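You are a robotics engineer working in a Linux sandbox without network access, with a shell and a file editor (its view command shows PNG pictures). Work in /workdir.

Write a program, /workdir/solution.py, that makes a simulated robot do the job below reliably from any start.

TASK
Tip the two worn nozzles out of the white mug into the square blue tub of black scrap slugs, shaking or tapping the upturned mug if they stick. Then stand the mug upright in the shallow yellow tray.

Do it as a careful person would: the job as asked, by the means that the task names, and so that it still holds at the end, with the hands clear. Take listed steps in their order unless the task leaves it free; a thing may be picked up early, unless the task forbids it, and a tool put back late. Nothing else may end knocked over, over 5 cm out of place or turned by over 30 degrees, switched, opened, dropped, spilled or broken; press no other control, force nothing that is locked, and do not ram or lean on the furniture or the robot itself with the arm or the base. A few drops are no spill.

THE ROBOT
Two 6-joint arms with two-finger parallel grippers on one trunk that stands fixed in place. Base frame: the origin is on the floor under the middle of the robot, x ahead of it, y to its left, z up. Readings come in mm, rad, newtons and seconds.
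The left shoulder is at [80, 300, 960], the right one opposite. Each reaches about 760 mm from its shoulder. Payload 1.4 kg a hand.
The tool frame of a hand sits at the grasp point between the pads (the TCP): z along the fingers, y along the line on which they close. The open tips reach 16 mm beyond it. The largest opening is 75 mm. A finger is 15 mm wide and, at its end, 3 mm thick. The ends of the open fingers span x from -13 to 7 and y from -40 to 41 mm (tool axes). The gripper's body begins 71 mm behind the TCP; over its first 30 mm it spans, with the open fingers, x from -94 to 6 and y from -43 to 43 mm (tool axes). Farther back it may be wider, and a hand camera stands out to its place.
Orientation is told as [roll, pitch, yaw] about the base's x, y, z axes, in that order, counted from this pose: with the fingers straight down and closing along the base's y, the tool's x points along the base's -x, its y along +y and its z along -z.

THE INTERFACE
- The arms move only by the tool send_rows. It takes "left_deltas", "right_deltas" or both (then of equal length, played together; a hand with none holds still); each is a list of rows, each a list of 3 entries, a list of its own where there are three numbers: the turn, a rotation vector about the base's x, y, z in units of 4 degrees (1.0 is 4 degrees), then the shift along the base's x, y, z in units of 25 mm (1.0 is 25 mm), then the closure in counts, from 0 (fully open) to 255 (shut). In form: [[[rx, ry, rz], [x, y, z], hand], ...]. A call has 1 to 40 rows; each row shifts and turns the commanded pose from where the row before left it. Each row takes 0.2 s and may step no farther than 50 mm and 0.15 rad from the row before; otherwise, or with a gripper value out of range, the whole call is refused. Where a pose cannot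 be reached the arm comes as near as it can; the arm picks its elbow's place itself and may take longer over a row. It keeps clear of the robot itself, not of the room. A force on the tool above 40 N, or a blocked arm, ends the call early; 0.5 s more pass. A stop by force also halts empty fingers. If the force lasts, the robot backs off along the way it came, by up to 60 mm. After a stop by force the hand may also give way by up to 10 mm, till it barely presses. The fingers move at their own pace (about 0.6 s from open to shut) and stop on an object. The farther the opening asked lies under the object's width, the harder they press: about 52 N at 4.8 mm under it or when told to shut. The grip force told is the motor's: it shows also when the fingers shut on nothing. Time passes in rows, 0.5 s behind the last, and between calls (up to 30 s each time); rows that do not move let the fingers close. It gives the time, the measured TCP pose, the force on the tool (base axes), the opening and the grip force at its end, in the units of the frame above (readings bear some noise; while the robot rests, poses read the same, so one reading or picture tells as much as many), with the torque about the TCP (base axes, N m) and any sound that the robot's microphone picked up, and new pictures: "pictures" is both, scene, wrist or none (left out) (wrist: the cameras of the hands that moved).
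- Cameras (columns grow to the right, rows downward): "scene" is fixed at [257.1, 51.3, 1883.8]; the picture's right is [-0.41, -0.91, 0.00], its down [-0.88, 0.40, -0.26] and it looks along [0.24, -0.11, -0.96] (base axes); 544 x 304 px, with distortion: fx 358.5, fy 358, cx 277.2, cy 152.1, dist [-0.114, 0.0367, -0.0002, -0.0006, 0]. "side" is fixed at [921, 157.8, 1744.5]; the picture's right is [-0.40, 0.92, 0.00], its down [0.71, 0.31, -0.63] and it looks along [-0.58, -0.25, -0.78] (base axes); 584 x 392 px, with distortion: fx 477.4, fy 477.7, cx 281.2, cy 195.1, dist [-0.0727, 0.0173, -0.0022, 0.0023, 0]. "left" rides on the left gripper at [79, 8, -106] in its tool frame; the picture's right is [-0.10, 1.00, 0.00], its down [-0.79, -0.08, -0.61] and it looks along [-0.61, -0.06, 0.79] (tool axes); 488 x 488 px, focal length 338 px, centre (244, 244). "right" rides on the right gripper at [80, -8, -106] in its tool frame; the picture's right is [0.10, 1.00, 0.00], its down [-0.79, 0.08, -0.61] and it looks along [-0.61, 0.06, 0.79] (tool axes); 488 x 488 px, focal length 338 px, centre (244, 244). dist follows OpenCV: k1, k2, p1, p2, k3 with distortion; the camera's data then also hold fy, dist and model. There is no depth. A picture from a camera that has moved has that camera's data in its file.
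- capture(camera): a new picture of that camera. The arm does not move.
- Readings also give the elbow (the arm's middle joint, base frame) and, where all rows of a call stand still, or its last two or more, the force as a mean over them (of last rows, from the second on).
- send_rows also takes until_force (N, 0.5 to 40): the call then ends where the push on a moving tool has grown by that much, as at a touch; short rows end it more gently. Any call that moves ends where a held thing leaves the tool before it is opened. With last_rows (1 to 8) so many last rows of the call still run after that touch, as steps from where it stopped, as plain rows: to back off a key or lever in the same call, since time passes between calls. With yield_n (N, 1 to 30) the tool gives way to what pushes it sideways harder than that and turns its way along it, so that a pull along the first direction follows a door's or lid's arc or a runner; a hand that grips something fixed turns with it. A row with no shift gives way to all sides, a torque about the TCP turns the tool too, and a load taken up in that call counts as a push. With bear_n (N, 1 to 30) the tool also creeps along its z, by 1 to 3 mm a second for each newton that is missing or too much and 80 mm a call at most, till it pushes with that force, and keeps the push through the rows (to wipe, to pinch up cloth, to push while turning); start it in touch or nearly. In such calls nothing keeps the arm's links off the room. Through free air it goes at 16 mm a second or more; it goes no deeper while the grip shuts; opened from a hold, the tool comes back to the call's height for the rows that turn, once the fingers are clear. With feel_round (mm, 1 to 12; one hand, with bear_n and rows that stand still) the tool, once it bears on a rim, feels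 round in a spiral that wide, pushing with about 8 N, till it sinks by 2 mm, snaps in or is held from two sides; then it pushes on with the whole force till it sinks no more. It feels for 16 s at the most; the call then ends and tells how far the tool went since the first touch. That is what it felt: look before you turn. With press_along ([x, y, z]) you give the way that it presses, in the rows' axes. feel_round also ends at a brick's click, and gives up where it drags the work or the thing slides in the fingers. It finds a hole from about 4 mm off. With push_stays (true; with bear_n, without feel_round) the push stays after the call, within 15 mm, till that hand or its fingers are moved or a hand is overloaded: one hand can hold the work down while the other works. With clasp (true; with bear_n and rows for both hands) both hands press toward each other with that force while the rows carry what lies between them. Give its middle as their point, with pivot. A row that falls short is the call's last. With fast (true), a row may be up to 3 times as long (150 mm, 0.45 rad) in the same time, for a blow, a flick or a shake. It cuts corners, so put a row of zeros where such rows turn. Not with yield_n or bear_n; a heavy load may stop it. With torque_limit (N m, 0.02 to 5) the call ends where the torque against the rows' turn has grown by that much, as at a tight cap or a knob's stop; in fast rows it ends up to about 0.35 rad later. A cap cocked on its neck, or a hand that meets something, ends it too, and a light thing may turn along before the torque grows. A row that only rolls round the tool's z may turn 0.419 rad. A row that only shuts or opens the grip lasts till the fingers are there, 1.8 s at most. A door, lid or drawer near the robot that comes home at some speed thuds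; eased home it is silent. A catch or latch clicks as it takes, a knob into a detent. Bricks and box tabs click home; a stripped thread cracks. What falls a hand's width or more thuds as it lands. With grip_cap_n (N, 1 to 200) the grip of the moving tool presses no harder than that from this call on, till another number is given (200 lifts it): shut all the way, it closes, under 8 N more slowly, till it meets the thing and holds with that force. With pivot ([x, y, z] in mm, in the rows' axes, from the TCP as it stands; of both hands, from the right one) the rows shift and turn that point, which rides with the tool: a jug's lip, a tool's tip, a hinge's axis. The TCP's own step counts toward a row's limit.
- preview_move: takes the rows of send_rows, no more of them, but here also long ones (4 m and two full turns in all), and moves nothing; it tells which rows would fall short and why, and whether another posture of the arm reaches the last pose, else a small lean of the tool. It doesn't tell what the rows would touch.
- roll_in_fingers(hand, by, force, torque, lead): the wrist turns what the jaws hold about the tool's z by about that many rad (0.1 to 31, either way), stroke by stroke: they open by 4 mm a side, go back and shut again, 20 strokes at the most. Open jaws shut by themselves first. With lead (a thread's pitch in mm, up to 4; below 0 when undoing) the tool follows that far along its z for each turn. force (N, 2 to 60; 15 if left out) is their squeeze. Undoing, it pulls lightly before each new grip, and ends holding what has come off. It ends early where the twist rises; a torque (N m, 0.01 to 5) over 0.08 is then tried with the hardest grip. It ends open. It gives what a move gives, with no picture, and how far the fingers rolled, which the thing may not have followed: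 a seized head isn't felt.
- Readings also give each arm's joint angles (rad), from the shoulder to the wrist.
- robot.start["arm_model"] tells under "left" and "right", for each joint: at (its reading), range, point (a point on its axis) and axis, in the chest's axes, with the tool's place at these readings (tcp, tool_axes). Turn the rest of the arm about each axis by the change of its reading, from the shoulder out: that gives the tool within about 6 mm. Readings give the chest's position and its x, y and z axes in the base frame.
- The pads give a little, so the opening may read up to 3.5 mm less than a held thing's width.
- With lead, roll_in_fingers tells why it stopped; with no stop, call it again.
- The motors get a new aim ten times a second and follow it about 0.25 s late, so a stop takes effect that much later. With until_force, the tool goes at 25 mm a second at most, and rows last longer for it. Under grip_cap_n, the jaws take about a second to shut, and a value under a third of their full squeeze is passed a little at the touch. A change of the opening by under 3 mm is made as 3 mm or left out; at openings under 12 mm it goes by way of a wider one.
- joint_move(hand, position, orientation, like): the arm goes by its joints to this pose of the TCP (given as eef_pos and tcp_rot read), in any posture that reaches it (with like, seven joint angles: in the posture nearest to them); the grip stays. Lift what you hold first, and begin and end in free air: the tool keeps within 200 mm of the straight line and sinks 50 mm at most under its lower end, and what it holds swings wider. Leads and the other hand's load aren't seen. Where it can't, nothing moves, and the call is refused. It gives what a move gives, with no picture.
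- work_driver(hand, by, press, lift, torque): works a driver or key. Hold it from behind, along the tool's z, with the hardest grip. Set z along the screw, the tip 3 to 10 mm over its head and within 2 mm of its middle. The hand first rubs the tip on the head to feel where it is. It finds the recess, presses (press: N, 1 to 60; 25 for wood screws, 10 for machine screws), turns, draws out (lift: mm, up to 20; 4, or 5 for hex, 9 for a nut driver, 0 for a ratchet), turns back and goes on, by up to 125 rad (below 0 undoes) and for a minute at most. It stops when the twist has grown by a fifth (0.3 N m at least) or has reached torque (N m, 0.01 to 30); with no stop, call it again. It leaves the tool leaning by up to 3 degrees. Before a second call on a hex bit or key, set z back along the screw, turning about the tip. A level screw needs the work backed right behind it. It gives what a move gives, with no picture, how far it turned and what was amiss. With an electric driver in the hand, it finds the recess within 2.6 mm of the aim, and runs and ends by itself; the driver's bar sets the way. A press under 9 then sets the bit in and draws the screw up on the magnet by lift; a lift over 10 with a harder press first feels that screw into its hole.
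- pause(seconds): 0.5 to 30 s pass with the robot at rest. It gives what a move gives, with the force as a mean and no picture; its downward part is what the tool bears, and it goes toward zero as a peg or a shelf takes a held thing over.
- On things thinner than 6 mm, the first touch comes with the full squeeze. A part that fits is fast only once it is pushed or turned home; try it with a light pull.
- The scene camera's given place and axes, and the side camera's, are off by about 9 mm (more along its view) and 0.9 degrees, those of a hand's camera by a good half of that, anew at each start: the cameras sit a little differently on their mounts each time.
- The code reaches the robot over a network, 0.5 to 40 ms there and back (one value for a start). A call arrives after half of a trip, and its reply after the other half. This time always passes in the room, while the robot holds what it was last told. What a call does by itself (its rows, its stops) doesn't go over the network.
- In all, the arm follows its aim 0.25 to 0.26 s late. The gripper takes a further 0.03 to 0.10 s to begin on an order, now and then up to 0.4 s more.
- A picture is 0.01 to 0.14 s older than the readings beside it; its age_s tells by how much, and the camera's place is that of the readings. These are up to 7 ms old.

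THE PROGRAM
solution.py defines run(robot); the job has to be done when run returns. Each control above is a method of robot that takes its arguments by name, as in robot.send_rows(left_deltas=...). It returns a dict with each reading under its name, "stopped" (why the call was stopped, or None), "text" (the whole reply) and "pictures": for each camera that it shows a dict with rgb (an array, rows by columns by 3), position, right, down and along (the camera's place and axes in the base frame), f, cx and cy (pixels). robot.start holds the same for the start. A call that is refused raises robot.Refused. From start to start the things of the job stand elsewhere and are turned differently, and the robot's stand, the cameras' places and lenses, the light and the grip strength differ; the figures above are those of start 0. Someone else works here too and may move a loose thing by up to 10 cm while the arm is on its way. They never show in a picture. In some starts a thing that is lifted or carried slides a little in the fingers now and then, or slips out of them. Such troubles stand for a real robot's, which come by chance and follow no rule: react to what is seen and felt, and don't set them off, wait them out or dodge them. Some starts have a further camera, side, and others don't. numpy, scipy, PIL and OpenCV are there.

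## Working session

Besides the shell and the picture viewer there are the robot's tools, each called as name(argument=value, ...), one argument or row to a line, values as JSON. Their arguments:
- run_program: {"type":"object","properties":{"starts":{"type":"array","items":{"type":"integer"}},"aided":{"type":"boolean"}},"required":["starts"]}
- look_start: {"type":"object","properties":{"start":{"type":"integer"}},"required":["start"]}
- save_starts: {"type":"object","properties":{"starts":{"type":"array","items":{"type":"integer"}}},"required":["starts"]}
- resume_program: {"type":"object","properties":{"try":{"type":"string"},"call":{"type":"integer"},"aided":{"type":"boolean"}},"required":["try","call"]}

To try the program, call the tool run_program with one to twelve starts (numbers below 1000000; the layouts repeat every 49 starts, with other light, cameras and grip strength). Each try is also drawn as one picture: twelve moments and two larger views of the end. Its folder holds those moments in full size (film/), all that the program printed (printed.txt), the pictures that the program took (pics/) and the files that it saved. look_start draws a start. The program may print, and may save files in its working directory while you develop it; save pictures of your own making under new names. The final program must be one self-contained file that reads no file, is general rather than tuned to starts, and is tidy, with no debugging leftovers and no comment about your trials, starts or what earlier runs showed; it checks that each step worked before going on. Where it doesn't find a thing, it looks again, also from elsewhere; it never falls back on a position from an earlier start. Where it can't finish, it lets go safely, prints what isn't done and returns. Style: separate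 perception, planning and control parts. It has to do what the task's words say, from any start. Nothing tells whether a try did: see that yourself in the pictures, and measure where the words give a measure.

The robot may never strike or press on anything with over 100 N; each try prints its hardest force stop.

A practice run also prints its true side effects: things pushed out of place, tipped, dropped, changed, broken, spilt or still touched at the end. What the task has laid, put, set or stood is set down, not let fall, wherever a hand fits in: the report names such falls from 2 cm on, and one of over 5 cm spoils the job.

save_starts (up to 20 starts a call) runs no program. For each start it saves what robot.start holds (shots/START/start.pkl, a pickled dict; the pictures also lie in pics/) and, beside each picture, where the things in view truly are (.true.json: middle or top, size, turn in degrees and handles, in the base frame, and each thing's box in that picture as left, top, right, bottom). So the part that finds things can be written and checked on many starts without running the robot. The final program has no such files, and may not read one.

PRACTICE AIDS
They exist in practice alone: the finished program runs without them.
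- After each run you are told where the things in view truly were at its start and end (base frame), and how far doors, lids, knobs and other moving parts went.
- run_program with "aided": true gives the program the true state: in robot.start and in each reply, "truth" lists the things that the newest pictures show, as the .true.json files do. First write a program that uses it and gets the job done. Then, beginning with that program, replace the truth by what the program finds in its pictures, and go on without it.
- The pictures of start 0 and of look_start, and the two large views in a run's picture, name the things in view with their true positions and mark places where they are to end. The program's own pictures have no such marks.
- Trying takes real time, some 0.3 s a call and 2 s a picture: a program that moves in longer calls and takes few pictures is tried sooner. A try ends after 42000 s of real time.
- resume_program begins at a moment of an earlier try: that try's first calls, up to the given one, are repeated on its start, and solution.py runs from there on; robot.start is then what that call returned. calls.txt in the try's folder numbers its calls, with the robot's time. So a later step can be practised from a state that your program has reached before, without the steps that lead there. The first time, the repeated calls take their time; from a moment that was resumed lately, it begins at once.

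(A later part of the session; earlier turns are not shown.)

```bash
cd /workdir/dev; ls -la; cat p_head.py; cat p_perc.py
```

```text
total 188
drwxr-xr-x 2 agent agent  4096 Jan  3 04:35 .
drwxr-xr-x 8 agent agent  4096 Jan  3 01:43 ..
-rw-r--r-- 1 agent agent   725 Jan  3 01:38 a.py
-rw-r--r-- 1 agent agent   710 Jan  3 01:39 b.py
-rw-r--r-- 1 agent agent   195 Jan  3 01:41 c.py
-rw-r--r-- 1 agent agent   616 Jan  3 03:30 cam.py
-rw-r--r-- 1 agent agent   801 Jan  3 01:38 common.py
-rw-r--r-- 1 agent agent   355 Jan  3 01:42 d.py
-rw-r--r-- 1 agent agent  1551 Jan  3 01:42 e.py
-rw-r--r-- 1 agent agent  2098 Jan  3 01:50 f.py
-rw-r--r-- 1 agent agent  1888 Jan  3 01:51 g.py
-rw-r--r-- 1 agent agent  2200 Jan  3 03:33 h.py
-rw-r--r-- 1 agent agent  1552 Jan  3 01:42 kin.py
-rw-r--r-- 1 agent agent  3379 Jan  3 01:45 lib0.py
-rw-r--r-- 1 agent agent   455 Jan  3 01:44 m.py
-rwxr-xr-x 1 agent agent    96 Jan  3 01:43 mk.sh
-rw-r--r-- 1 agent agent  2036 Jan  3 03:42 p_head.py
-rw-r--r-- 1 agent agent 18584 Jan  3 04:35 p_perc.py
-rw-r--r-- 1 agent agent 11820 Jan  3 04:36 p_plan.py
-rw-r--r-- 1 agent agent    92 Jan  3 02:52 quiet.py
-rw-r--r-- 1 agent agent   762 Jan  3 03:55 t1.py
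-rw-r--r-- 1 agent agent   926 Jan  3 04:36 t10.py
-rw-r--r-- 1 agent agent   738 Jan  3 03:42 t2.py
-rw-r--r-- 1 agent agent  1330 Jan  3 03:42 t3.py
-rw-r--r-- 1 agent agent  1314 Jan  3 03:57 t4.py
-rw-r--r-- 1 agent agent  1084 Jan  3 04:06 t5.py
-rw-r--r-- 1 agent agent   662 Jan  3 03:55 t6.py
-rw-r--r-- 1 agent agent   894 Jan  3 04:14 t7.py
-rw-r--r-- 1 agent agent  1958 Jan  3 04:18 t8.py
-rw-r--r-- 1 agent agent   413 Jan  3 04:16 t9.py
-rw-r--r-- 1 agent agent   718 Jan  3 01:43 x1.py
-rw-r--r-- 1 agent agent  1427 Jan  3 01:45 x2.py
-rw-r--r-- 1 agent agent  6862 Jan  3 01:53 y1.py
-rw-r--r-- 1 agent agent  6273 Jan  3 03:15 y2.py
-rw-r--r-- 1 agent agent  5734 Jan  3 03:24 y3.py
-rw-r--r-- 1 agent agent  6816 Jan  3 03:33 y4.py
"""Tip two nozzles out of a mug into a scrap tub, then stand the mug in a tray.

Perception fits the outlines of the three things to the pictures.  Planning finds a
pinch on the mug's wall, a pouring path and a place in the tray.  Control plays these
on the soft arms.  The job at the end ties them together and checks every step.
Lengths are in mm and angles in rad, in the base frame unless said otherwise.
"""
from dataclasses import dataclass

import cv2
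import numpy as np
from scipy.ndimage import maximum_filter
from scipy.optimize import least_squares
from scipy.spatial.transform import Rotation

UP = np.array([0.0, 0.0, 1.0])
FINGERS_DOWN = np.diag([-1.0, 1.0, -1.0])


class Trouble(Exception):
    """A step did not work."""


# ---------------------------------------------------------------- geometry

def unit(v):
    return v / np.maximum(np.linalg.norm(v, axis=-1, keepdims=True), 1e-9)


def turn(rotvec):
    return cv2.Rodrigues(np.asarray(rotvec, float))[0]


def rotvec_of(matrix):
    return Rotation.from_matrix(matrix).as_rotvec()


def heading(yaw):
    return np.array([np.cos(yaw), np.sin(yaw), 0.0])


def circle(count):
    angle = np.arange(count) * 2 * np.pi / count
    return np.c_[np.cos(angle), np.sin(angle), np.zeros(count)]


@dataclass
class Pose:
    p: np.ndarray
    R: np.ndarray

    @staticmethod
    def level(p, yaw=0.0):
        return Pose(np.array(p, float), turn(yaw * UP))

    @property
    def yaw(self):
        return np.arctan2(self.R[1, 0], self.R[0, 0])

    @property
    def tilt(self):
        return np.arccos(np.clip(self.R[2, 2], -1, 1))

    def __matmul__(self, other):
        return Pose(self.p + self.R @ other.p, self.R @ other.R)

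    def inverse(self):
        return Pose(-self.R.T @ self.p, self.R.T)

    def shifted(self, shift):
        return Pose(self.p + shift, self.R)

    def place(self, points):
        return self.p + np.asarray(points, float) @ self.R.T

    def local(self, points):
        return (np.asarray(points, float) - self.p) @ self.R


# ---------------------------------------------------------------- perception

WORKSPACE_CENTRE = np.array([480.0, 0.0, 850.0])
WORKSPACE_HALF = np.array([330.0, 600.0, 250.0])
BLOOM = 0.45  # pixels by which a bright or strongly coloured patch spreads over its edge
SURE, LIKELY = 0.62, 0.4  # merit of a fit that proves a thing anywhere, and one that is expected near by


class View:
    """One picture with its camera model and the channels that the shapes are found in."""

    def __init__(self, name, picture):
        self.name = name
        self.fixed = name not in ("left", "right")
        axes = np.array([picture["right"], picture["down"], picture["along"]], float).T
        self.pose = Pose(np.array(picture["position"], float), Rotation.from_matrix(axes).as_matrix())
        self.focal = np.array([picture["f"], picture.get("fy", picture["f"])], float)
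        self.centre = np.array([picture["cx"], picture["cy"]], float) - 0.5
        self.dist = np.array(picture.get("dist", np.zeros(5)), float)
        self.rgb = self._balanced(picture["rgb"].astype(np.float32))
        red, green, blue = cv2.split(cv2.GaussianBlur(self.rgb, (0, 0), 0.7))
        self.channel = {"white": (red + green + blue) / 3,
                        "blue": np.maximum(blue - (red + green) / 2, 0),
                        "yellow": np.maximum(np.minimum(red, green) - blue, 0)}
        self.purity = {colour: image / (self.channel["white"] + 8) for colour, image in self.channel.items()}

    @staticmethod
    def _balanced(rgb):
        """Take out the colour cast, judged from the bright, nearly grey pixels."""
        high, low = rgb.max(2), rgb.min(2)
        pale = (high - low < 0.3 * high) & (high > 0.45 * np.percentile(high, 99)) & (high < 250)
        if pale.sum() < 500:
            return rgb
        cast = np.median(rgb[pale] / rgb[pale].mean(1, keepdims=True), axis=0)
        return rgb / cast.astype(np.float32)

    def project(self, points):
        """Pixels of points; those that the lens cannot see land far outside."""
        local = self.pose.local(points)
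        depth = np.maximum(local[..., 2], 1.0)
        x, y = local[..., 0] / depth, local[..., 1] / depth
        r2 = x * x + y * y
        k1, k2, p1, p2, k3 = self.dist
        gain = np.where(r2 < 2.0, 1 + r2 * (k1 + r2 * (k2 + r2 * k3)), 5.0)
        lens = np.stack([x * gain + 2 * p1 * x * y + p2 * (r2 + 2 * x * x),
                         y * gain + p1 * (r2 + 2 * y * y) + 2 * p2 * x * y], -1)
        return np.clip(lens * self.focal + self.centre, -1e4, 1e4)

    def rays(self, pixels):
        plain = cv2.undistortPoints(((pixels - self.centre) / self.focal)[:, None], np.eye(3), self.dist)
        return unit(np.c_[plain[:, 0], np.ones(len(pixels))]) @ self.pose.R.T

    def mm_per_pixel(self, points):
        return np.maximum(self.pose.local(points)[..., 2], 20.0) / self.focal[0]

    def sample(self, image, points):
        """Values of a channel at a grid of points; nan where the picture ends."""
        pixels = self.project(points).astype(np.float32)
        return cv2.remap(image, pixels, None, cv2.INTER_LINEAR,
                         borderMode=cv2.BORDER_CONSTANT, borderValue=np.nan)

    def contrast(self, colour, on, off, step):
        """By what factor (as a logarithm) a colour, blurred over `step` pixels, is stronger at `on` than at `off`."""
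        image = np.log(cv2.GaussianBlur(self.channel[colour], (0, 0), 0.4 * step) + 8)
        return np.nan_to_num(self.sample(image, on) - self.sample(image, off))


class Vessel:
    """An open vessel, known by its rim, which runs round a rectangle with round corners."""

    def __init__(self, name, colour, half, corner, wall, height, symmetry):
        self.name, self.colour, self.half = name, colour, np.array(half)
        self.wall, self.height, self.symmetry = wall, height, symmetry
        angle = (np.arange(4)[:, None] + np.linspace(0, 1, 12)).ravel() * np.pi / 2
        away = np.c_[np.cos(angle), np.sin(angle), np.zeros(48)]
        side = np.repeat([[1, 1], [-1, 1], [-1, -1], [1, -1]], 12, axis=0)
        rim = np.c_[side * (self.half - corner), np.full(48, height)] + corner * away
        run = np.cumsum(np.linalg.norm(rim - np.roll(rim, 1, axis=0), axis=1) + 1e-6)
        at = np.arange(56) * run[-1] / 56
        self.rim, self.away = (np.transpose([np.interp(at, run, c, period=run[-1]) for c in v.T])
                               for v in (rim, away))

    def outline(self, pose, eye):
        """Points on the rim's outer edge, and normals that lead off it across the line of sight."""
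        points, away = pose.place(self.rim), self.away @ pose.R.T
        normals = unit(np.cross(np.cross(pose.R[:, 2], away), points - eye))
        return points, normals * np.where((normals * away).sum(1) < 0, -1, 1)[:, None]

    def edges(self, view, lines):
        """How steeply the rim's colour falls along each line; 1 is the least that counts."""
        profile = view.sample(view.channel[self.colour], lines)
        return np.nan_to_num((profile[:, :-4] - profile[:, 4:]) / (2.5 + 0.04 * profile[:, :-4]))


class Bin(Vessel):
    """A box of one strong colour, with a flange round its rim."""
    flange_depth = 4.0

    def outline(self, pose, eye):
        points, normals = super().outline(pose, eye)
        return points - self.flange_depth * np.outer(normals @ pose.R[:, 2] < 0, pose.R[:, 2]), normals

    def coloured(self, view, points):
        return view.sample(view.purity[self.colour], points) > 0.25

    def edges(self, view, lines):
        return super().edges(view, lines) * self.coloured(view, lines[:, :-4])

    def evidence(self, view, points, normals, step):
        """Up to 1: how much each of some outlines looks like this rim, blurred over `step` pixels."""
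        gap = normals * (0.8 + 0.6 * step) * view.mm_per_pixel(points)[..., None]
        drop = view.contrast(self.colour, points - 0.7 * gap, points + gap, step)
        return (self.coloured(view, points - 0.7 * gap) * np.tanh(drop / 0.4)).mean(1)


class Mug(Vessel):
    """A mug, whose rim is a bright ring round its darker inside.  Its x points to the handle."""
    handle = np.array([[48, 0, 17], [57, 0, 22], [65, 0, 31], [70, 0, 42], [72, 0, 54],
                       [72, 0, 66], [67, 0, 76], [61, 0, 81], [55, 0, 83], [47, 0, 81]], float)

    def outline(self, pose, eye):
        points, normals = super().outline(pose, eye)
        return np.r_[points, points - self.wall * self.away @ pose.R.T], np.r_[normals, -normals]

    def evidence(self, view, points, normals, step):
        middle = (points + np.roll(points, points.shape[1] // 2, axis=1)) / 2
        gap = normals * (1.2 + 0.6 * step) * view.mm_per_pixel(points)[..., None]
        outer, inner = np.split(view.contrast(self.colour, middle, points + gap, step), 2, axis=1)
        return (np.tanh(inner / 0.12) + np.tanh(np.minimum(inner, outer) / 0.08)).mean(1) / 2


class Fingers:
    """The two dark fingertips as their own hand's camera sees them, in the tool's frame."""
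    height = 0.0
    corners = np.array([[6.5, 11.1, -20], [6.5, 6.8, -9], [6.5, 2.4, 16], [6.5, 0, 16], [-5, 0, 16], [-26, 0, -12]])

    def __init__(self, gap):
        at = np.concatenate([k + (np.arange(n) + 0.5) / n for k, n in enumerate((6, 12, 2, 5, 14))])
        side = np.transpose([np.interp(at, range(len(self.corners)), c) for c in self.corners.T])
        side, along = side + [0, gap / 2, 0], np.diff(self.corners, axis=0)[at.astype(int)]
        self.points = np.r_[side, side * [1, -1, 1]]
        self.along = np.r_[along, along * [-1, 1, -1]]

    def outline(self, pose, eye):
        points = pose.place(self.points)
        return points, unit(np.cross(points - eye, self.along @ pose.R.T))

    def edges(self, view, lines):
        profile = view.sample(view.channel["white"], lines)
        return np.nan_to_num((profile[:, 4:] - profile[:, :-4]) / (2.5 + 0.15 * profile[:, :-4]))

    def evidence(self, view, points, normals, step):
        gap = normals * (1 + step) * view.mm_per_pixel(points)[..., None]
        return np.tanh(view.contrast("white", points + gap, points - gap, step) / 0.3).mean(1)


TUB = Bin("tub", "blue", (78.8, 78.8), 10.5, 6.8, 70.0, np.pi / 2)
TRAY = Bin("tray", "yellow", (88.3, 68.3), 10.5, 6.3, 30.0, np.pi)
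MUG = Mug("mug", "white", (39.0, 39.0), 39.0, 4.0, 95.0, 0.0)


@dataclass
class Sighting:
    """A fitted pose and how well the picture backs it."""
    pose: Pose
    support: float  # share of the outline that lies on edges
    merit: float    # the same, averaged with how much the outline looks like the shape
    doubt: float    # mm by which the edges leave the place open


def match_edges(view, shape, pose, span):
    """For each outline point: how far out (mm) the picture's edge lies, and whether there is one."""
    points, normals = shape.outline(pose, view.pose.p)
    scale = view.mm_per_pixel(points)
    steps = np.arange(-span - 1.5, span + 1.6, 0.5)
    strength = shape.edges(view, points[:, None] + normals[:, None] * (scale[:, None] * steps)[..., None])
    before, here, after = strength[:, :-2], strength[:, 1:-1], strength[:, 2:]
    steps = steps[3:-3]
    merit = np.where((here >= before) & (here >= after) & (here > 1), np.sqrt(np.abs(here)), 0)
    best = np.argmax(merit / (1 + (steps / span) ** 2), axis=1)
    row = np.arange(len(points))
    a, b, c = before[row, best], here[row, best], after[row, best]
    offset = steps[best] + 0.25 * (c - a) / np.maximum(2 * b - a - c, 1e-6) - BLOOM
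    return points, normals, offset * scale, merit[row, best] > 0


def fit_outline(view, shape, pose, slack, spans):
    """Move a shape onto the picture's edges.  `slack` is how far its shift and turn may err."""
    slack, moved = np.array(slack, float), np.zeros(6)
    for span in spans:
        points, normals, offset, found = match_edges(view, shape, pose, span)
        scale, pivot = view.mm_per_pixel(points), points.mean(0)
        design = np.c_[normals, np.cross(points - pivot, normals)] * slack / scale[:, None]
        wanted = np.where(found, offset / scale, 0)
        change = np.zeros(6)
        for width in np.geomspace(span, max(0.6, span / 5), 5):
            weight = found / (1 + ((wanted - design @ change) / width) ** 2) ** 2
            stiffness = design.T @ (design * weight[:, None]) + np.eye(6)
            change = np.linalg.solve(stiffness, design.T @ (weight * wanted) - moved)
        moved += change
        shift, rotation = (change * slack)[:3], turn((change * slack)[3:])
        pose = Pose(pivot + shift + rotation @ (pose.p - pivot), rotation @ pose.R)
    support = np.mean(found & (np.abs(wanted - design @ change) < 1.2))
    spread = np.sqrt(np.diag(np.linalg.inv(stiffness))) * slack
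    points, normals = shape.outline(pose, view.pose.p)
    evidence = shape.evidence(view, points[None], normals, 1.5)[0]
    return Sighting(pose, support, (support + evidence) / 2, np.linalg.norm(spread[:3]))


def candidates(view, shape, poses, plane, reach, step):
    """The likeliest of some poses, shifted within a plane over a grid of `step` pixels."""
    pitch = step * view.mm_per_pixel(poses[0].place(shape.height * UP))
    axis = np.arange(-reach, reach + pitch, pitch)
    shifts = np.stack(np.meshgrid(axis, axis), -1).reshape(-1, 2) @ plane
    scores = []
    for pose in poses:
        points, normals = (v[::2] for v in shape.outline(pose, view.pose.p))
        parts = np.array_split(shifts, 1 + len(shifts) // 8000)
        scores.append(np.concatenate([shape.evidence(view, points + s[:, None], normals, step) for s in parts]))
    best, which = np.max(scores, axis=0), np.argmax(scores, axis=0)
    peaks = np.flatnonzero(best == maximum_filter(best.reshape(len(axis), -1), 5).ravel())
    return [(best[k], poses[which[k]].shifted(shifts[k])) for k in peaks]


def best_fit(view, shape, found, step, slack):
    """Fit the few best candidates and keep the one that the picture backs most."""
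    spans = [max(2, round(share * step)) for share in (2, 1.5, 1, 0.7, 0.5, 0)]
    fits = [fit_outline(view, shape, pose, slack, spans) for _, pose in sorted(found, key=lambda c: -c[0])[:5]]
    return max(fits, key=lambda sighting: sighting.merit)


def grid_step(view, shape, centre):
    return max(1.0, shape.half[0] / 15 / view.mm_per_pixel(centre + shape.height * UP))


def search(view, shape, centre, reach, rise=0.0):
    """The best fit of an upright vessel within `reach` of `centre`, whose level may be off by `rise`."""
    step, sight = grid_step(view, shape, centre), centre - view.pose.p
    layers = int(np.ceil(10 * rise / max(-sight[2], 100)))
    found = []
    for layer in range(-layers, layers + 1):
        middle = centre + sight * layer / max(layers, 1) * rise / max(-sight[2], 100)
        poses = [Pose.level(middle, yaw) for yaw in np.arange(0, shape.symmetry + 1e-6, np.pi / 18)]
        found += candidates(view, shape, poses, np.eye(3)[:2], reach, step)
    lean = 0.015 if view.fixed else 0.08
    return best_fit(view, shape, found, step, [30, 30, max(rise, 0.3), lean, lean, 0.2])


def track(view, shape, pose, reach):
    """The best fit of a vessel that is within `reach` of a known pose."""
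    step = grid_step(view, shape, pose.p)
    found = candidates(view, shape, [pose], view.pose.R.T[:2], reach, step)
    return best_fit(view, shape, found, step, [reach, reach, reach, 0.05, 0.05, 0.1])


def search_by_colour(view, shape):
    """Fits of a bin at an unknown level: each patch of its colour is put as far off as its size tells."""
    patches = cv2.findContours((view.purity[shape.colour] > 0.35).astype(np.uint8),
                               cv2.RETR_EXTERNAL, cv2.CHAIN_APPROX_SIMPLE)[0]
    for patch in sorted(patches, key=cv2.contourArea)[-5:]:
        moments = cv2.moments(cv2.convexHull(patch))
        if moments["m00"] < 200:
            continue
        ray = view.rays(np.array([[moments["m10"], moments["m01"]]]) / moments["m00"])[0]
        trial = Pose.level(view.pose.p + 1000 * ray - shape.height / 2 * UP)
        corners = view.project(trial.place(np.r_[shape.rim, shape.rim * [0.9, 0.9, 0]]))
        area = cv2.contourArea(cv2.convexHull(corners.astype(np.float32)))
        centre = view.pose.p + 1000 * np.sqrt(area / moments["m00"]) * ray - shape.height / 2 * UP
        if ray[2] < -0.2 and np.all(np.abs(centre - WORKSPACE_CENTRE) < WORKSPACE_HALF):
            yield search(view, shape, centre, 40, rise=0.08 * (view.pose.p[2] - centre[2]))


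def find_mount(view, tool, gap):
    """The hand camera's pose in the tool's frame, from where it sees the fingertips; None if it doesn't."""
    fingers = Fingers(gap)
    poses = [tool.shifted(depth * view.pose.R[:, 2]) for depth in range(-24, 25, 4)]
    found = candidates(view, fingers, poses, view.pose.R.T[:2], 16, 3)
    fit = best_fit(view, fingers, found, 3, [6, 6, 6, 0.012, 0.012, 0.012])
    return fit.pose.inverse() @ view.pose if fit.support > 0.8 else None


def handle_scores(view, foot, yaws):
    """For each yaw, how much a bright handle stands out from a mug that stands at `foot`."""
    image = np.log(view.channel["white"] + 8)
    arc = MUG.handle[3:]
    turns = Rotation.from_rotvec(np.outer(yaws, UP)).as_matrix().transpose(0, 2, 1)
    points, along = foot.place(arc @ turns), np.gradient(arc, axis=0) @ turns @ foot.R.T
    aside = unit(np.cross(along, points - view.pose.p)) * (8 + 2 * view.mm_per_pixel(points))[..., None]
    middle = view.sample(image, points)
    stands_out = np.minimum(middle - view.sample(image, points + aside), middle - view.sample(image, points - aside))
    sight = foot.local(points[:, :, None] + unit(view.pose.p - points)[:, :, None] * np.arange(5, 130, 10)[:, None])
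    hidden = ((np.hypot(sight[..., 0], sight[..., 1]) < MUG.half[0]) & (sight[..., 2] < MUG.height)).any(2)
    return np.where(hidden | np.isnan(stands_out), 0.2, np.tanh(np.maximum(stands_out, -0.03) / 0.12)).mean(1)


class Bench:
    """Where the things stand, in the frame of the first camera that shows any of them."""

    def __init__(self):
        self.level = None
        self.poses = {}
        self.shifts = {}

    def complete(self):
        return len(self.poses) == 3

    def add(self, view):
        """Take in what a new view shows, after lining it up with what is known."""
        bins = {}
        for shape in (TUB, TRAY):
            fits = [fit for fit in search_by_colour(view, shape) if fit.support > 0.75]
            if fits:
                bins[shape] = max(fits, key=lambda fit: fit.merit)
        if bins:
            level = np.average([f.pose.p[2] for f in bins.values()], weights=[f.doubt ** -2 for f in bins.values()])
            feet = {shape: search(view, shape, on_level(view, fit.pose, shape, level), 20).pose
                    for shape, fit in bins.items()}
            self.level = level if self.level is None else self.level
            known = [self.poses[shape].p - foot.p for shape, foot in feet.items() if shape in self.poses]
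            shift = np.mean(known, axis=0) if known else (self.level - level) * UP
            if view.fixed:
                self.shifts[view.name] = shift
            view.pose = view.pose.shifted(shift)
            for shape, foot in feet.items():
                self.poses.setdefault(shape, Pose.level(foot.p + shift, foot.yaw))
        if self.level is not None:
            for shape in (TUB, TRAY, MUG):
                if shape not in self.poses:
                    self.look_for(shape, [view], np.r_[WORKSPACE_CENTRE[:2], self.level], 480, SURE)

    def lined_up(self, views):
        """Those views of fixed cameras whose error is known, with that error taken out."""
        views = [view for view in views if view.name in self.shifts]
        for view in views:
            view.pose = view.pose.shifted(self.shifts[view.name])
        return views

    def look_for(self, shape, views, centre, reach, least):
        """Note where the first view that shows a thing well enough has it; False if none does."""
        for view in views:
            fit = search(view, shape, centre, reach)
            if fit.merit > least and fit.doubt < 4:
                self.poses[shape] = Pose.level(np.r_[fit.pose.p[:2], centre[2]], fit.pose.yaw)
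                return True
        return False


def on_level(view, pose, shape, level):
    """Where a vessel would stand on `level` for its rim to show at the same place in the view."""
    sight = pose.place(shape.height * UP) - view.pose.p
    return pose.p + sight * (level - pose.p[2]) / sight[2]
```

```bash
cd /workdir/dev; cat p_plan.py
```

```text
# ---------------------------------------------------------------- planning

MUG_WEIGHT = 3.4      # N, roughly; the arm's readings correct the rest
TRAY_FLOOR = 4.0      # thickness of the tray's bottom
HOVER = 48.0          # height over a pinch at which the fingertips are clear of the rim
MARGIN = 30.0         # room kept under the hand and the mug, for what the readings don't show
PITCHES = np.radians([40, 33, 26, 20])

# Balls (centre, radius) that cover the hand, in the tool's frame, and the mug, in its own.
HAND_BALLS = np.array([[x, y, z, 7] for x in (0, -90) for y in (-37, 37) for z in (-60, -88)]
                      + [[0, y, 10, 8] for y in (-38, 0, 38)]
                      + [[-46, 0, -115, 30], [-46, 0, -175, 30], [82, 0, -118, 24]], float)
MUG_BALLS = np.r_[np.c_[MUG.rim[::4], np.zeros(14)], np.c_[MUG.rim[::4, :2], np.zeros((14, 2))],
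                  np.c_[MUG.handle[1::2], np.full(5, 8.0)]]


class Chain:
    """The kinematics of one arm; joint vectors leave out its fixed third joint."""
    MOVING = [0, 1, 3, 4, 5, 6]

    def __init__(self, start, side):
        model = start["arm_model"][side]
        chest = Pose(np.array(start["chest position"], float), np.array(start["chest axes"], float).T)
        self.outward = 1 if side == "left" else -1
        self.zero = np.array(model["at"])[self.MOVING]
        self.points = chest.place(np.array(model["point"])[self.MOVING])
        self.axes = unit(np.array(model["axis"])[self.MOVING] @ chest.R.T)
        self.rest = chest @ Pose(np.array(model["tcp"], float),
                                 Rotation.from_matrix(np.array(model["tool_axes"]).T).as_matrix())
        self.low, self.high = np.array(model["range"])[self.MOVING].T + [[0.09], [-0.09]]
        self.low[2], self.low[4], self.high[4] = np.radians([27, 18, 162])  # off the singular postures
        self.easy = np.radians([0, 20, 90, 30, 90, 0])

    def frames(self, q):
        """The tool's pose, and a point and the direction of each joint's axis."""
        link, points, axes = Pose(np.zeros(3), np.eye(3)), [], []
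        for point, axis, angle in zip(self.points, self.axes, q - self.zero):
            points.append(link.p + link.R @ point)
            axes.append(link.R @ axis)
            spin = turn(axis * angle)
            link = link @ Pose(point - spin @ point, spin)
        return link @ self.rest, np.array(points), np.array(axes)

    def tool(self, q):
        return self.frames(q)[0]

    def azimuth(self, point):
        way = point - self.points[0]
        return np.arctan2(way[1], way[0])

    def solve(self, residual, q):
        """The joints near q, within their range, that make the residual least."""
        start = np.clip(q, self.low + 1e-4, self.high - 1e-4)
        return least_squares(residual, start, bounds=(self.low, self.high), ftol=1e-4, xtol=1e-5, max_nfev=60).x

    def nearest(self, pose, q, lever=200.0):
        """The joints that bring the tool nearest to a pose, and how far off it stays."""
        def error(joints):
            tool = self.tool(joints)
            return np.r_[tool.p - pose.p, lever * rotvec_of(tool.R @ pose.R.T)]
        q = self.solve(error, q)
        return q, np.linalg.norm(error(q))

    def reaches(self, *poses):
        return all(self.nearest(pose, self.easy)[1] < 1 for pose in poses)

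    def line(self, q, goal, lever=200.0):
        """Joints along a straight move of the tool."""
        start, path = self.tool(q), []
        shift, spin = goal.p - start.p, rotvec_of(goal.R @ start.R.T)
        count = 1 + int(max(np.linalg.norm(shift) / 25, np.linalg.norm(spin) / 0.15))
        for share in np.arange(1, count + 1) / count:
            q, error = self.nearest(Pose(start.p + share * shift, turn(share * spin) @ start.R), q, lever)
            if error > 12:
                raise Trouble("a straight move leaves the arm's reach")
            path.append(q)
        return path


@dataclass
class Ground:
    """The bench and what stands on it, as heights for the hand and the held mug to stay above."""
    level: float
    things: dict

    def gaps(self, chain, q, held=None):
        """The free height under each ball of the hand, the wrist and the mug."""
        tool, joints, _ = chain.frames(q)
        centres = np.r_[tool.place(HAND_BALLS[:, :3]), joints[3:4]]
        radii = np.r_[HAND_BALLS[:, 3], 40]
        if held is not None:
            centres, radii = np.r_[centres, (tool @ held).place(MUG_BALLS[:, :3])], np.r_[radii, MUG_BALLS[:, 3]]
        top = np.full(len(centres), self.level)
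        for shape, pose in self.things.items():
            outside = np.linalg.norm(np.maximum(np.abs(pose.local(centres)[:, :2]) - shape.half, 0), axis=1)
            top = np.maximum(top, self.level + shape.height - 1.5 * np.maximum(outside - 0.6 * radii - 20, 0))
        return centres[:, 2] - radii - top


def route(chain, ground, start, goal, held=None):
    """Joints from start to goal, raised wherever the direct way passes too low."""
    count = 2 + int(np.abs(goal - start).max() / 0.08)
    ends = [min(MARGIN, ground.gaps(chain, q, held).min()) for q in (start, goal)]
    path = []
    for k, q in enumerate(np.linspace(start, goal, count + 1)[1:-1], 1):
        lack = min(MARGIN, ends[0] + 8 * k, ends[1] + 8 * (count - k)) - ground.gaps(chain, q, held).min()
        if lack > 0:
            q = chain.nearest(chain.tool(q).shifted(lack * UP), q, lever=60)[0]
        if ground.gaps(chain, q, held).min() < min(ends) - 12:
            raise Trouble("there is no clear way for the hand")
        path.append(q)
    return path + [goal]


def pitched(pitch, yaw):
    """The tool pointing `pitch` below a heading, with its camera underneath."""
    return turn(yaw * UP) @ turn([0, pitch - np.pi / 2, 0]) @ FINGERS_DOWN


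def park_joints(chain, level, tucked=False):
    """Up and out of the cameras' way: to the side, or drawn in over the shoulder."""
    place = [170, 20 * chain.outward, 330] if tucked else [240, 150 * chain.outward, 200]
    point = np.r_[chain.points[0][:2], level] + place
    return chain.nearest(Pose(point, pitched(0.6 if tucked else 1.1, chain.azimuth(point))), chain.easy)[0]


def look_joints(chain, ground, mount, target, distance, steepness, swing=0.0, aside=0.33):
    """Joints that show `target` to the hand's camera, `aside` radians clear of the picture's middle."""
    back = -heading(chain.azimuth(target) + swing)
    eye = target + distance * (np.cos(steepness) * back + np.sin(steepness) * UP)
    aim = np.array([0, -np.sin(aside), np.cos(aside)])

    def residual(q):
        camera = chain.tool(q) @ mount
        return np.r_[camera.p - eye, 1500 * (unit(camera.local(target)) - aim), 20 * q[5],
                     10 * np.minimum(ground.gaps(chain, q) - 1.5 * MARGIN, 0)]
    return chain.solve(residual, chain.easy)


def pinch(chain, foot, yaw, pitch):
    """The tool astride the mug's wall, on the side that stays on top while it pours."""
    depth = 22.5 * np.tan(pitch) - 7 * np.cos(pitch)
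    across = (MUG.half[0] - MUG.wall / 2 - 2) * heading(yaw + chain.outward * np.pi / 2)
    return Pose(foot + across + 8 * heading(yaw) + (MUG.height - depth) * UP, pitched(pitch, yaw))


def carry_height(ground, foot):
    """How far to lift a mug from `foot` for it to pass over the tub."""
    return ground.level + TUB.height + MARGIN - foot[2]


def plan_pinch(chain, ground, mug, pouring):
    """Yaw and pitch of the deepest pinch, clear of the handle, from which the rest of the job can be done."""
    straight = chain.azimuth(mug.p + [0, chain.outward * MUG.half[0], 0])
    for pitch in PITCHES:
        for yaw in straight + np.radians([0, 15, -15, 30, -30, 50, -50]):
            tool = pinch(chain, mug.p, yaw, pitch)
            if (np.cos(yaw + chain.outward * np.pi / 2 - mug.yaw) > np.cos(np.radians(58))
                    or not chain.reaches(tool.shifted(15 * heading(yaw)), tool.shifted(carry_height(ground, mug.p) * UP))):
                continue
            try:
                plan_stand(chain, ground, tool.inverse() @ mug, spare=15)
                if pouring:
                    plan_pour(chain, ground, tool.inverse() @ mug)
            except Trouble:
                break
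            return yaw, pitch
    raise Trouble("no hold on the mug lets the arm reach both tub and tray")


def lip_of(mug):
    """The lowest point of a tilted mug's rim, and the level direction in which it pours."""
    axis = mug.R[:, 2]
    return mug.place(MUG.height * UP) + MUG.half[0] * unit(axis * axis[2] - UP), unit(axis * [1, 1, 0])


def plan_pour(chain, ground, held):
    """Joints that tip the mug from half tilted to upturned, with its lip low over the tub."""
    tub = ground.things[TUB].p
    rim = ground.level + TUB.height

    def miss(mug):
        lip, way = lip_of(mug)
        return (lip + 25 * way - tub)[:2]

    def tipped(tilt, near, stiffness):
        """The joints for one tilt, or None if they leave the lip off the tub or anything too low."""
        def residual(q):
            mug = chain.tool(q) @ held
            return np.r_[800 * (mug.tilt - tilt), miss(mug), 0.2 * (lip_of(mug)[0][2] - rim), stiffness * (q - near),
                         4 * np.minimum(ground.gaps(chain, q, held) - MARGIN, 0)]
        q = chain.solve(residual, near)
        mug = chain.tool(q) @ held
        good = (np.linalg.norm(miss(mug)) < 15 and abs(mug.tilt - tilt) < 0.05 and lip_of(mug)[0][2] < rim + 110
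                and ground.gaps(chain, q, held).min() > MARGIN - 5)
        return q if good else None

    for last in range(135, 114, -5):
        for wrist in ([-75, -35], [30, 60]):
            seed = np.radians([0, 55, 70, wrist[0], 90 + wrist[1] * chain.outward, -112 * chain.outward])
            seed[0] = -chain.azimuth(tub) + np.radians(wrist[1] / 3) * chain.outward
            path = [tipped(np.radians(last), seed, 10)]
            for tilt in range(last - 5, 54, -5):
                if path[0] is not None:
                    path.insert(0, tipped(np.radians(tilt), path[0], 70))
            if path[0] is not None:
                return path
    raise Trouble("the arm cannot upturn the mug over the tub")


def room_in_tray(tray, mug):
    """How far the mug's body and the low part of its handle are from the tray's walls."""
    inside = TRAY.half - TRAY.wall
    body = inside - np.abs(tray.local(mug.p)[:2]) - MUG.half[0]
    handle = inside - np.abs(tray.local(mug.place(MUG.handle[1]))[:2]) - 9
    return min(body.min(), handle.min())


def plan_stand(chain, ground, held, spare=0.0):
    """The mug's pose in the tray that leaves it most room and that the arm reaches, with `spare` mm to go."""
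    tray = ground.things[TRAY]
    facing = held.inverse().R[:, 2]
    straight = chain.azimuth(tray.p) - np.arctan2(facing[1], facing[0])
    options = []
    for swing in np.radians([0, 12, -12, 24, -24]):
        for x in range(-36, 37, 6):
            for y in range(-15, 16, 3):
                mug = Pose.level(tray.place([x, y, TRAY_FLOOR]), straight + swing)
                room = room_in_tray(tray, mug)
                if room > 7:
                    options.append((min(room, 21) - 0.05 * np.hypot(x, y) - 5 * abs(swing), mug))
    limit = np.inf
    for _, mug in sorted(options, key=lambda option: -option[0]):
        distance = np.linalg.norm((mug.p - chain.points[0])[:2])
        if distance > limit:
            continue
        tool = (mug @ held.inverse()).shifted(spare * heading(chain.azimuth(mug.p)))
        q, error = chain.nearest(tool.shifted((TRAY.height + MARGIN) * UP), chain.easy)
        if error > 1:
            limit = distance - 1
        elif ground.gaps(chain, chain.nearest(tool, q)[0]).min() > 12:
            return mug
    raise Trouble("the arm cannot stand the mug in the tray")
```

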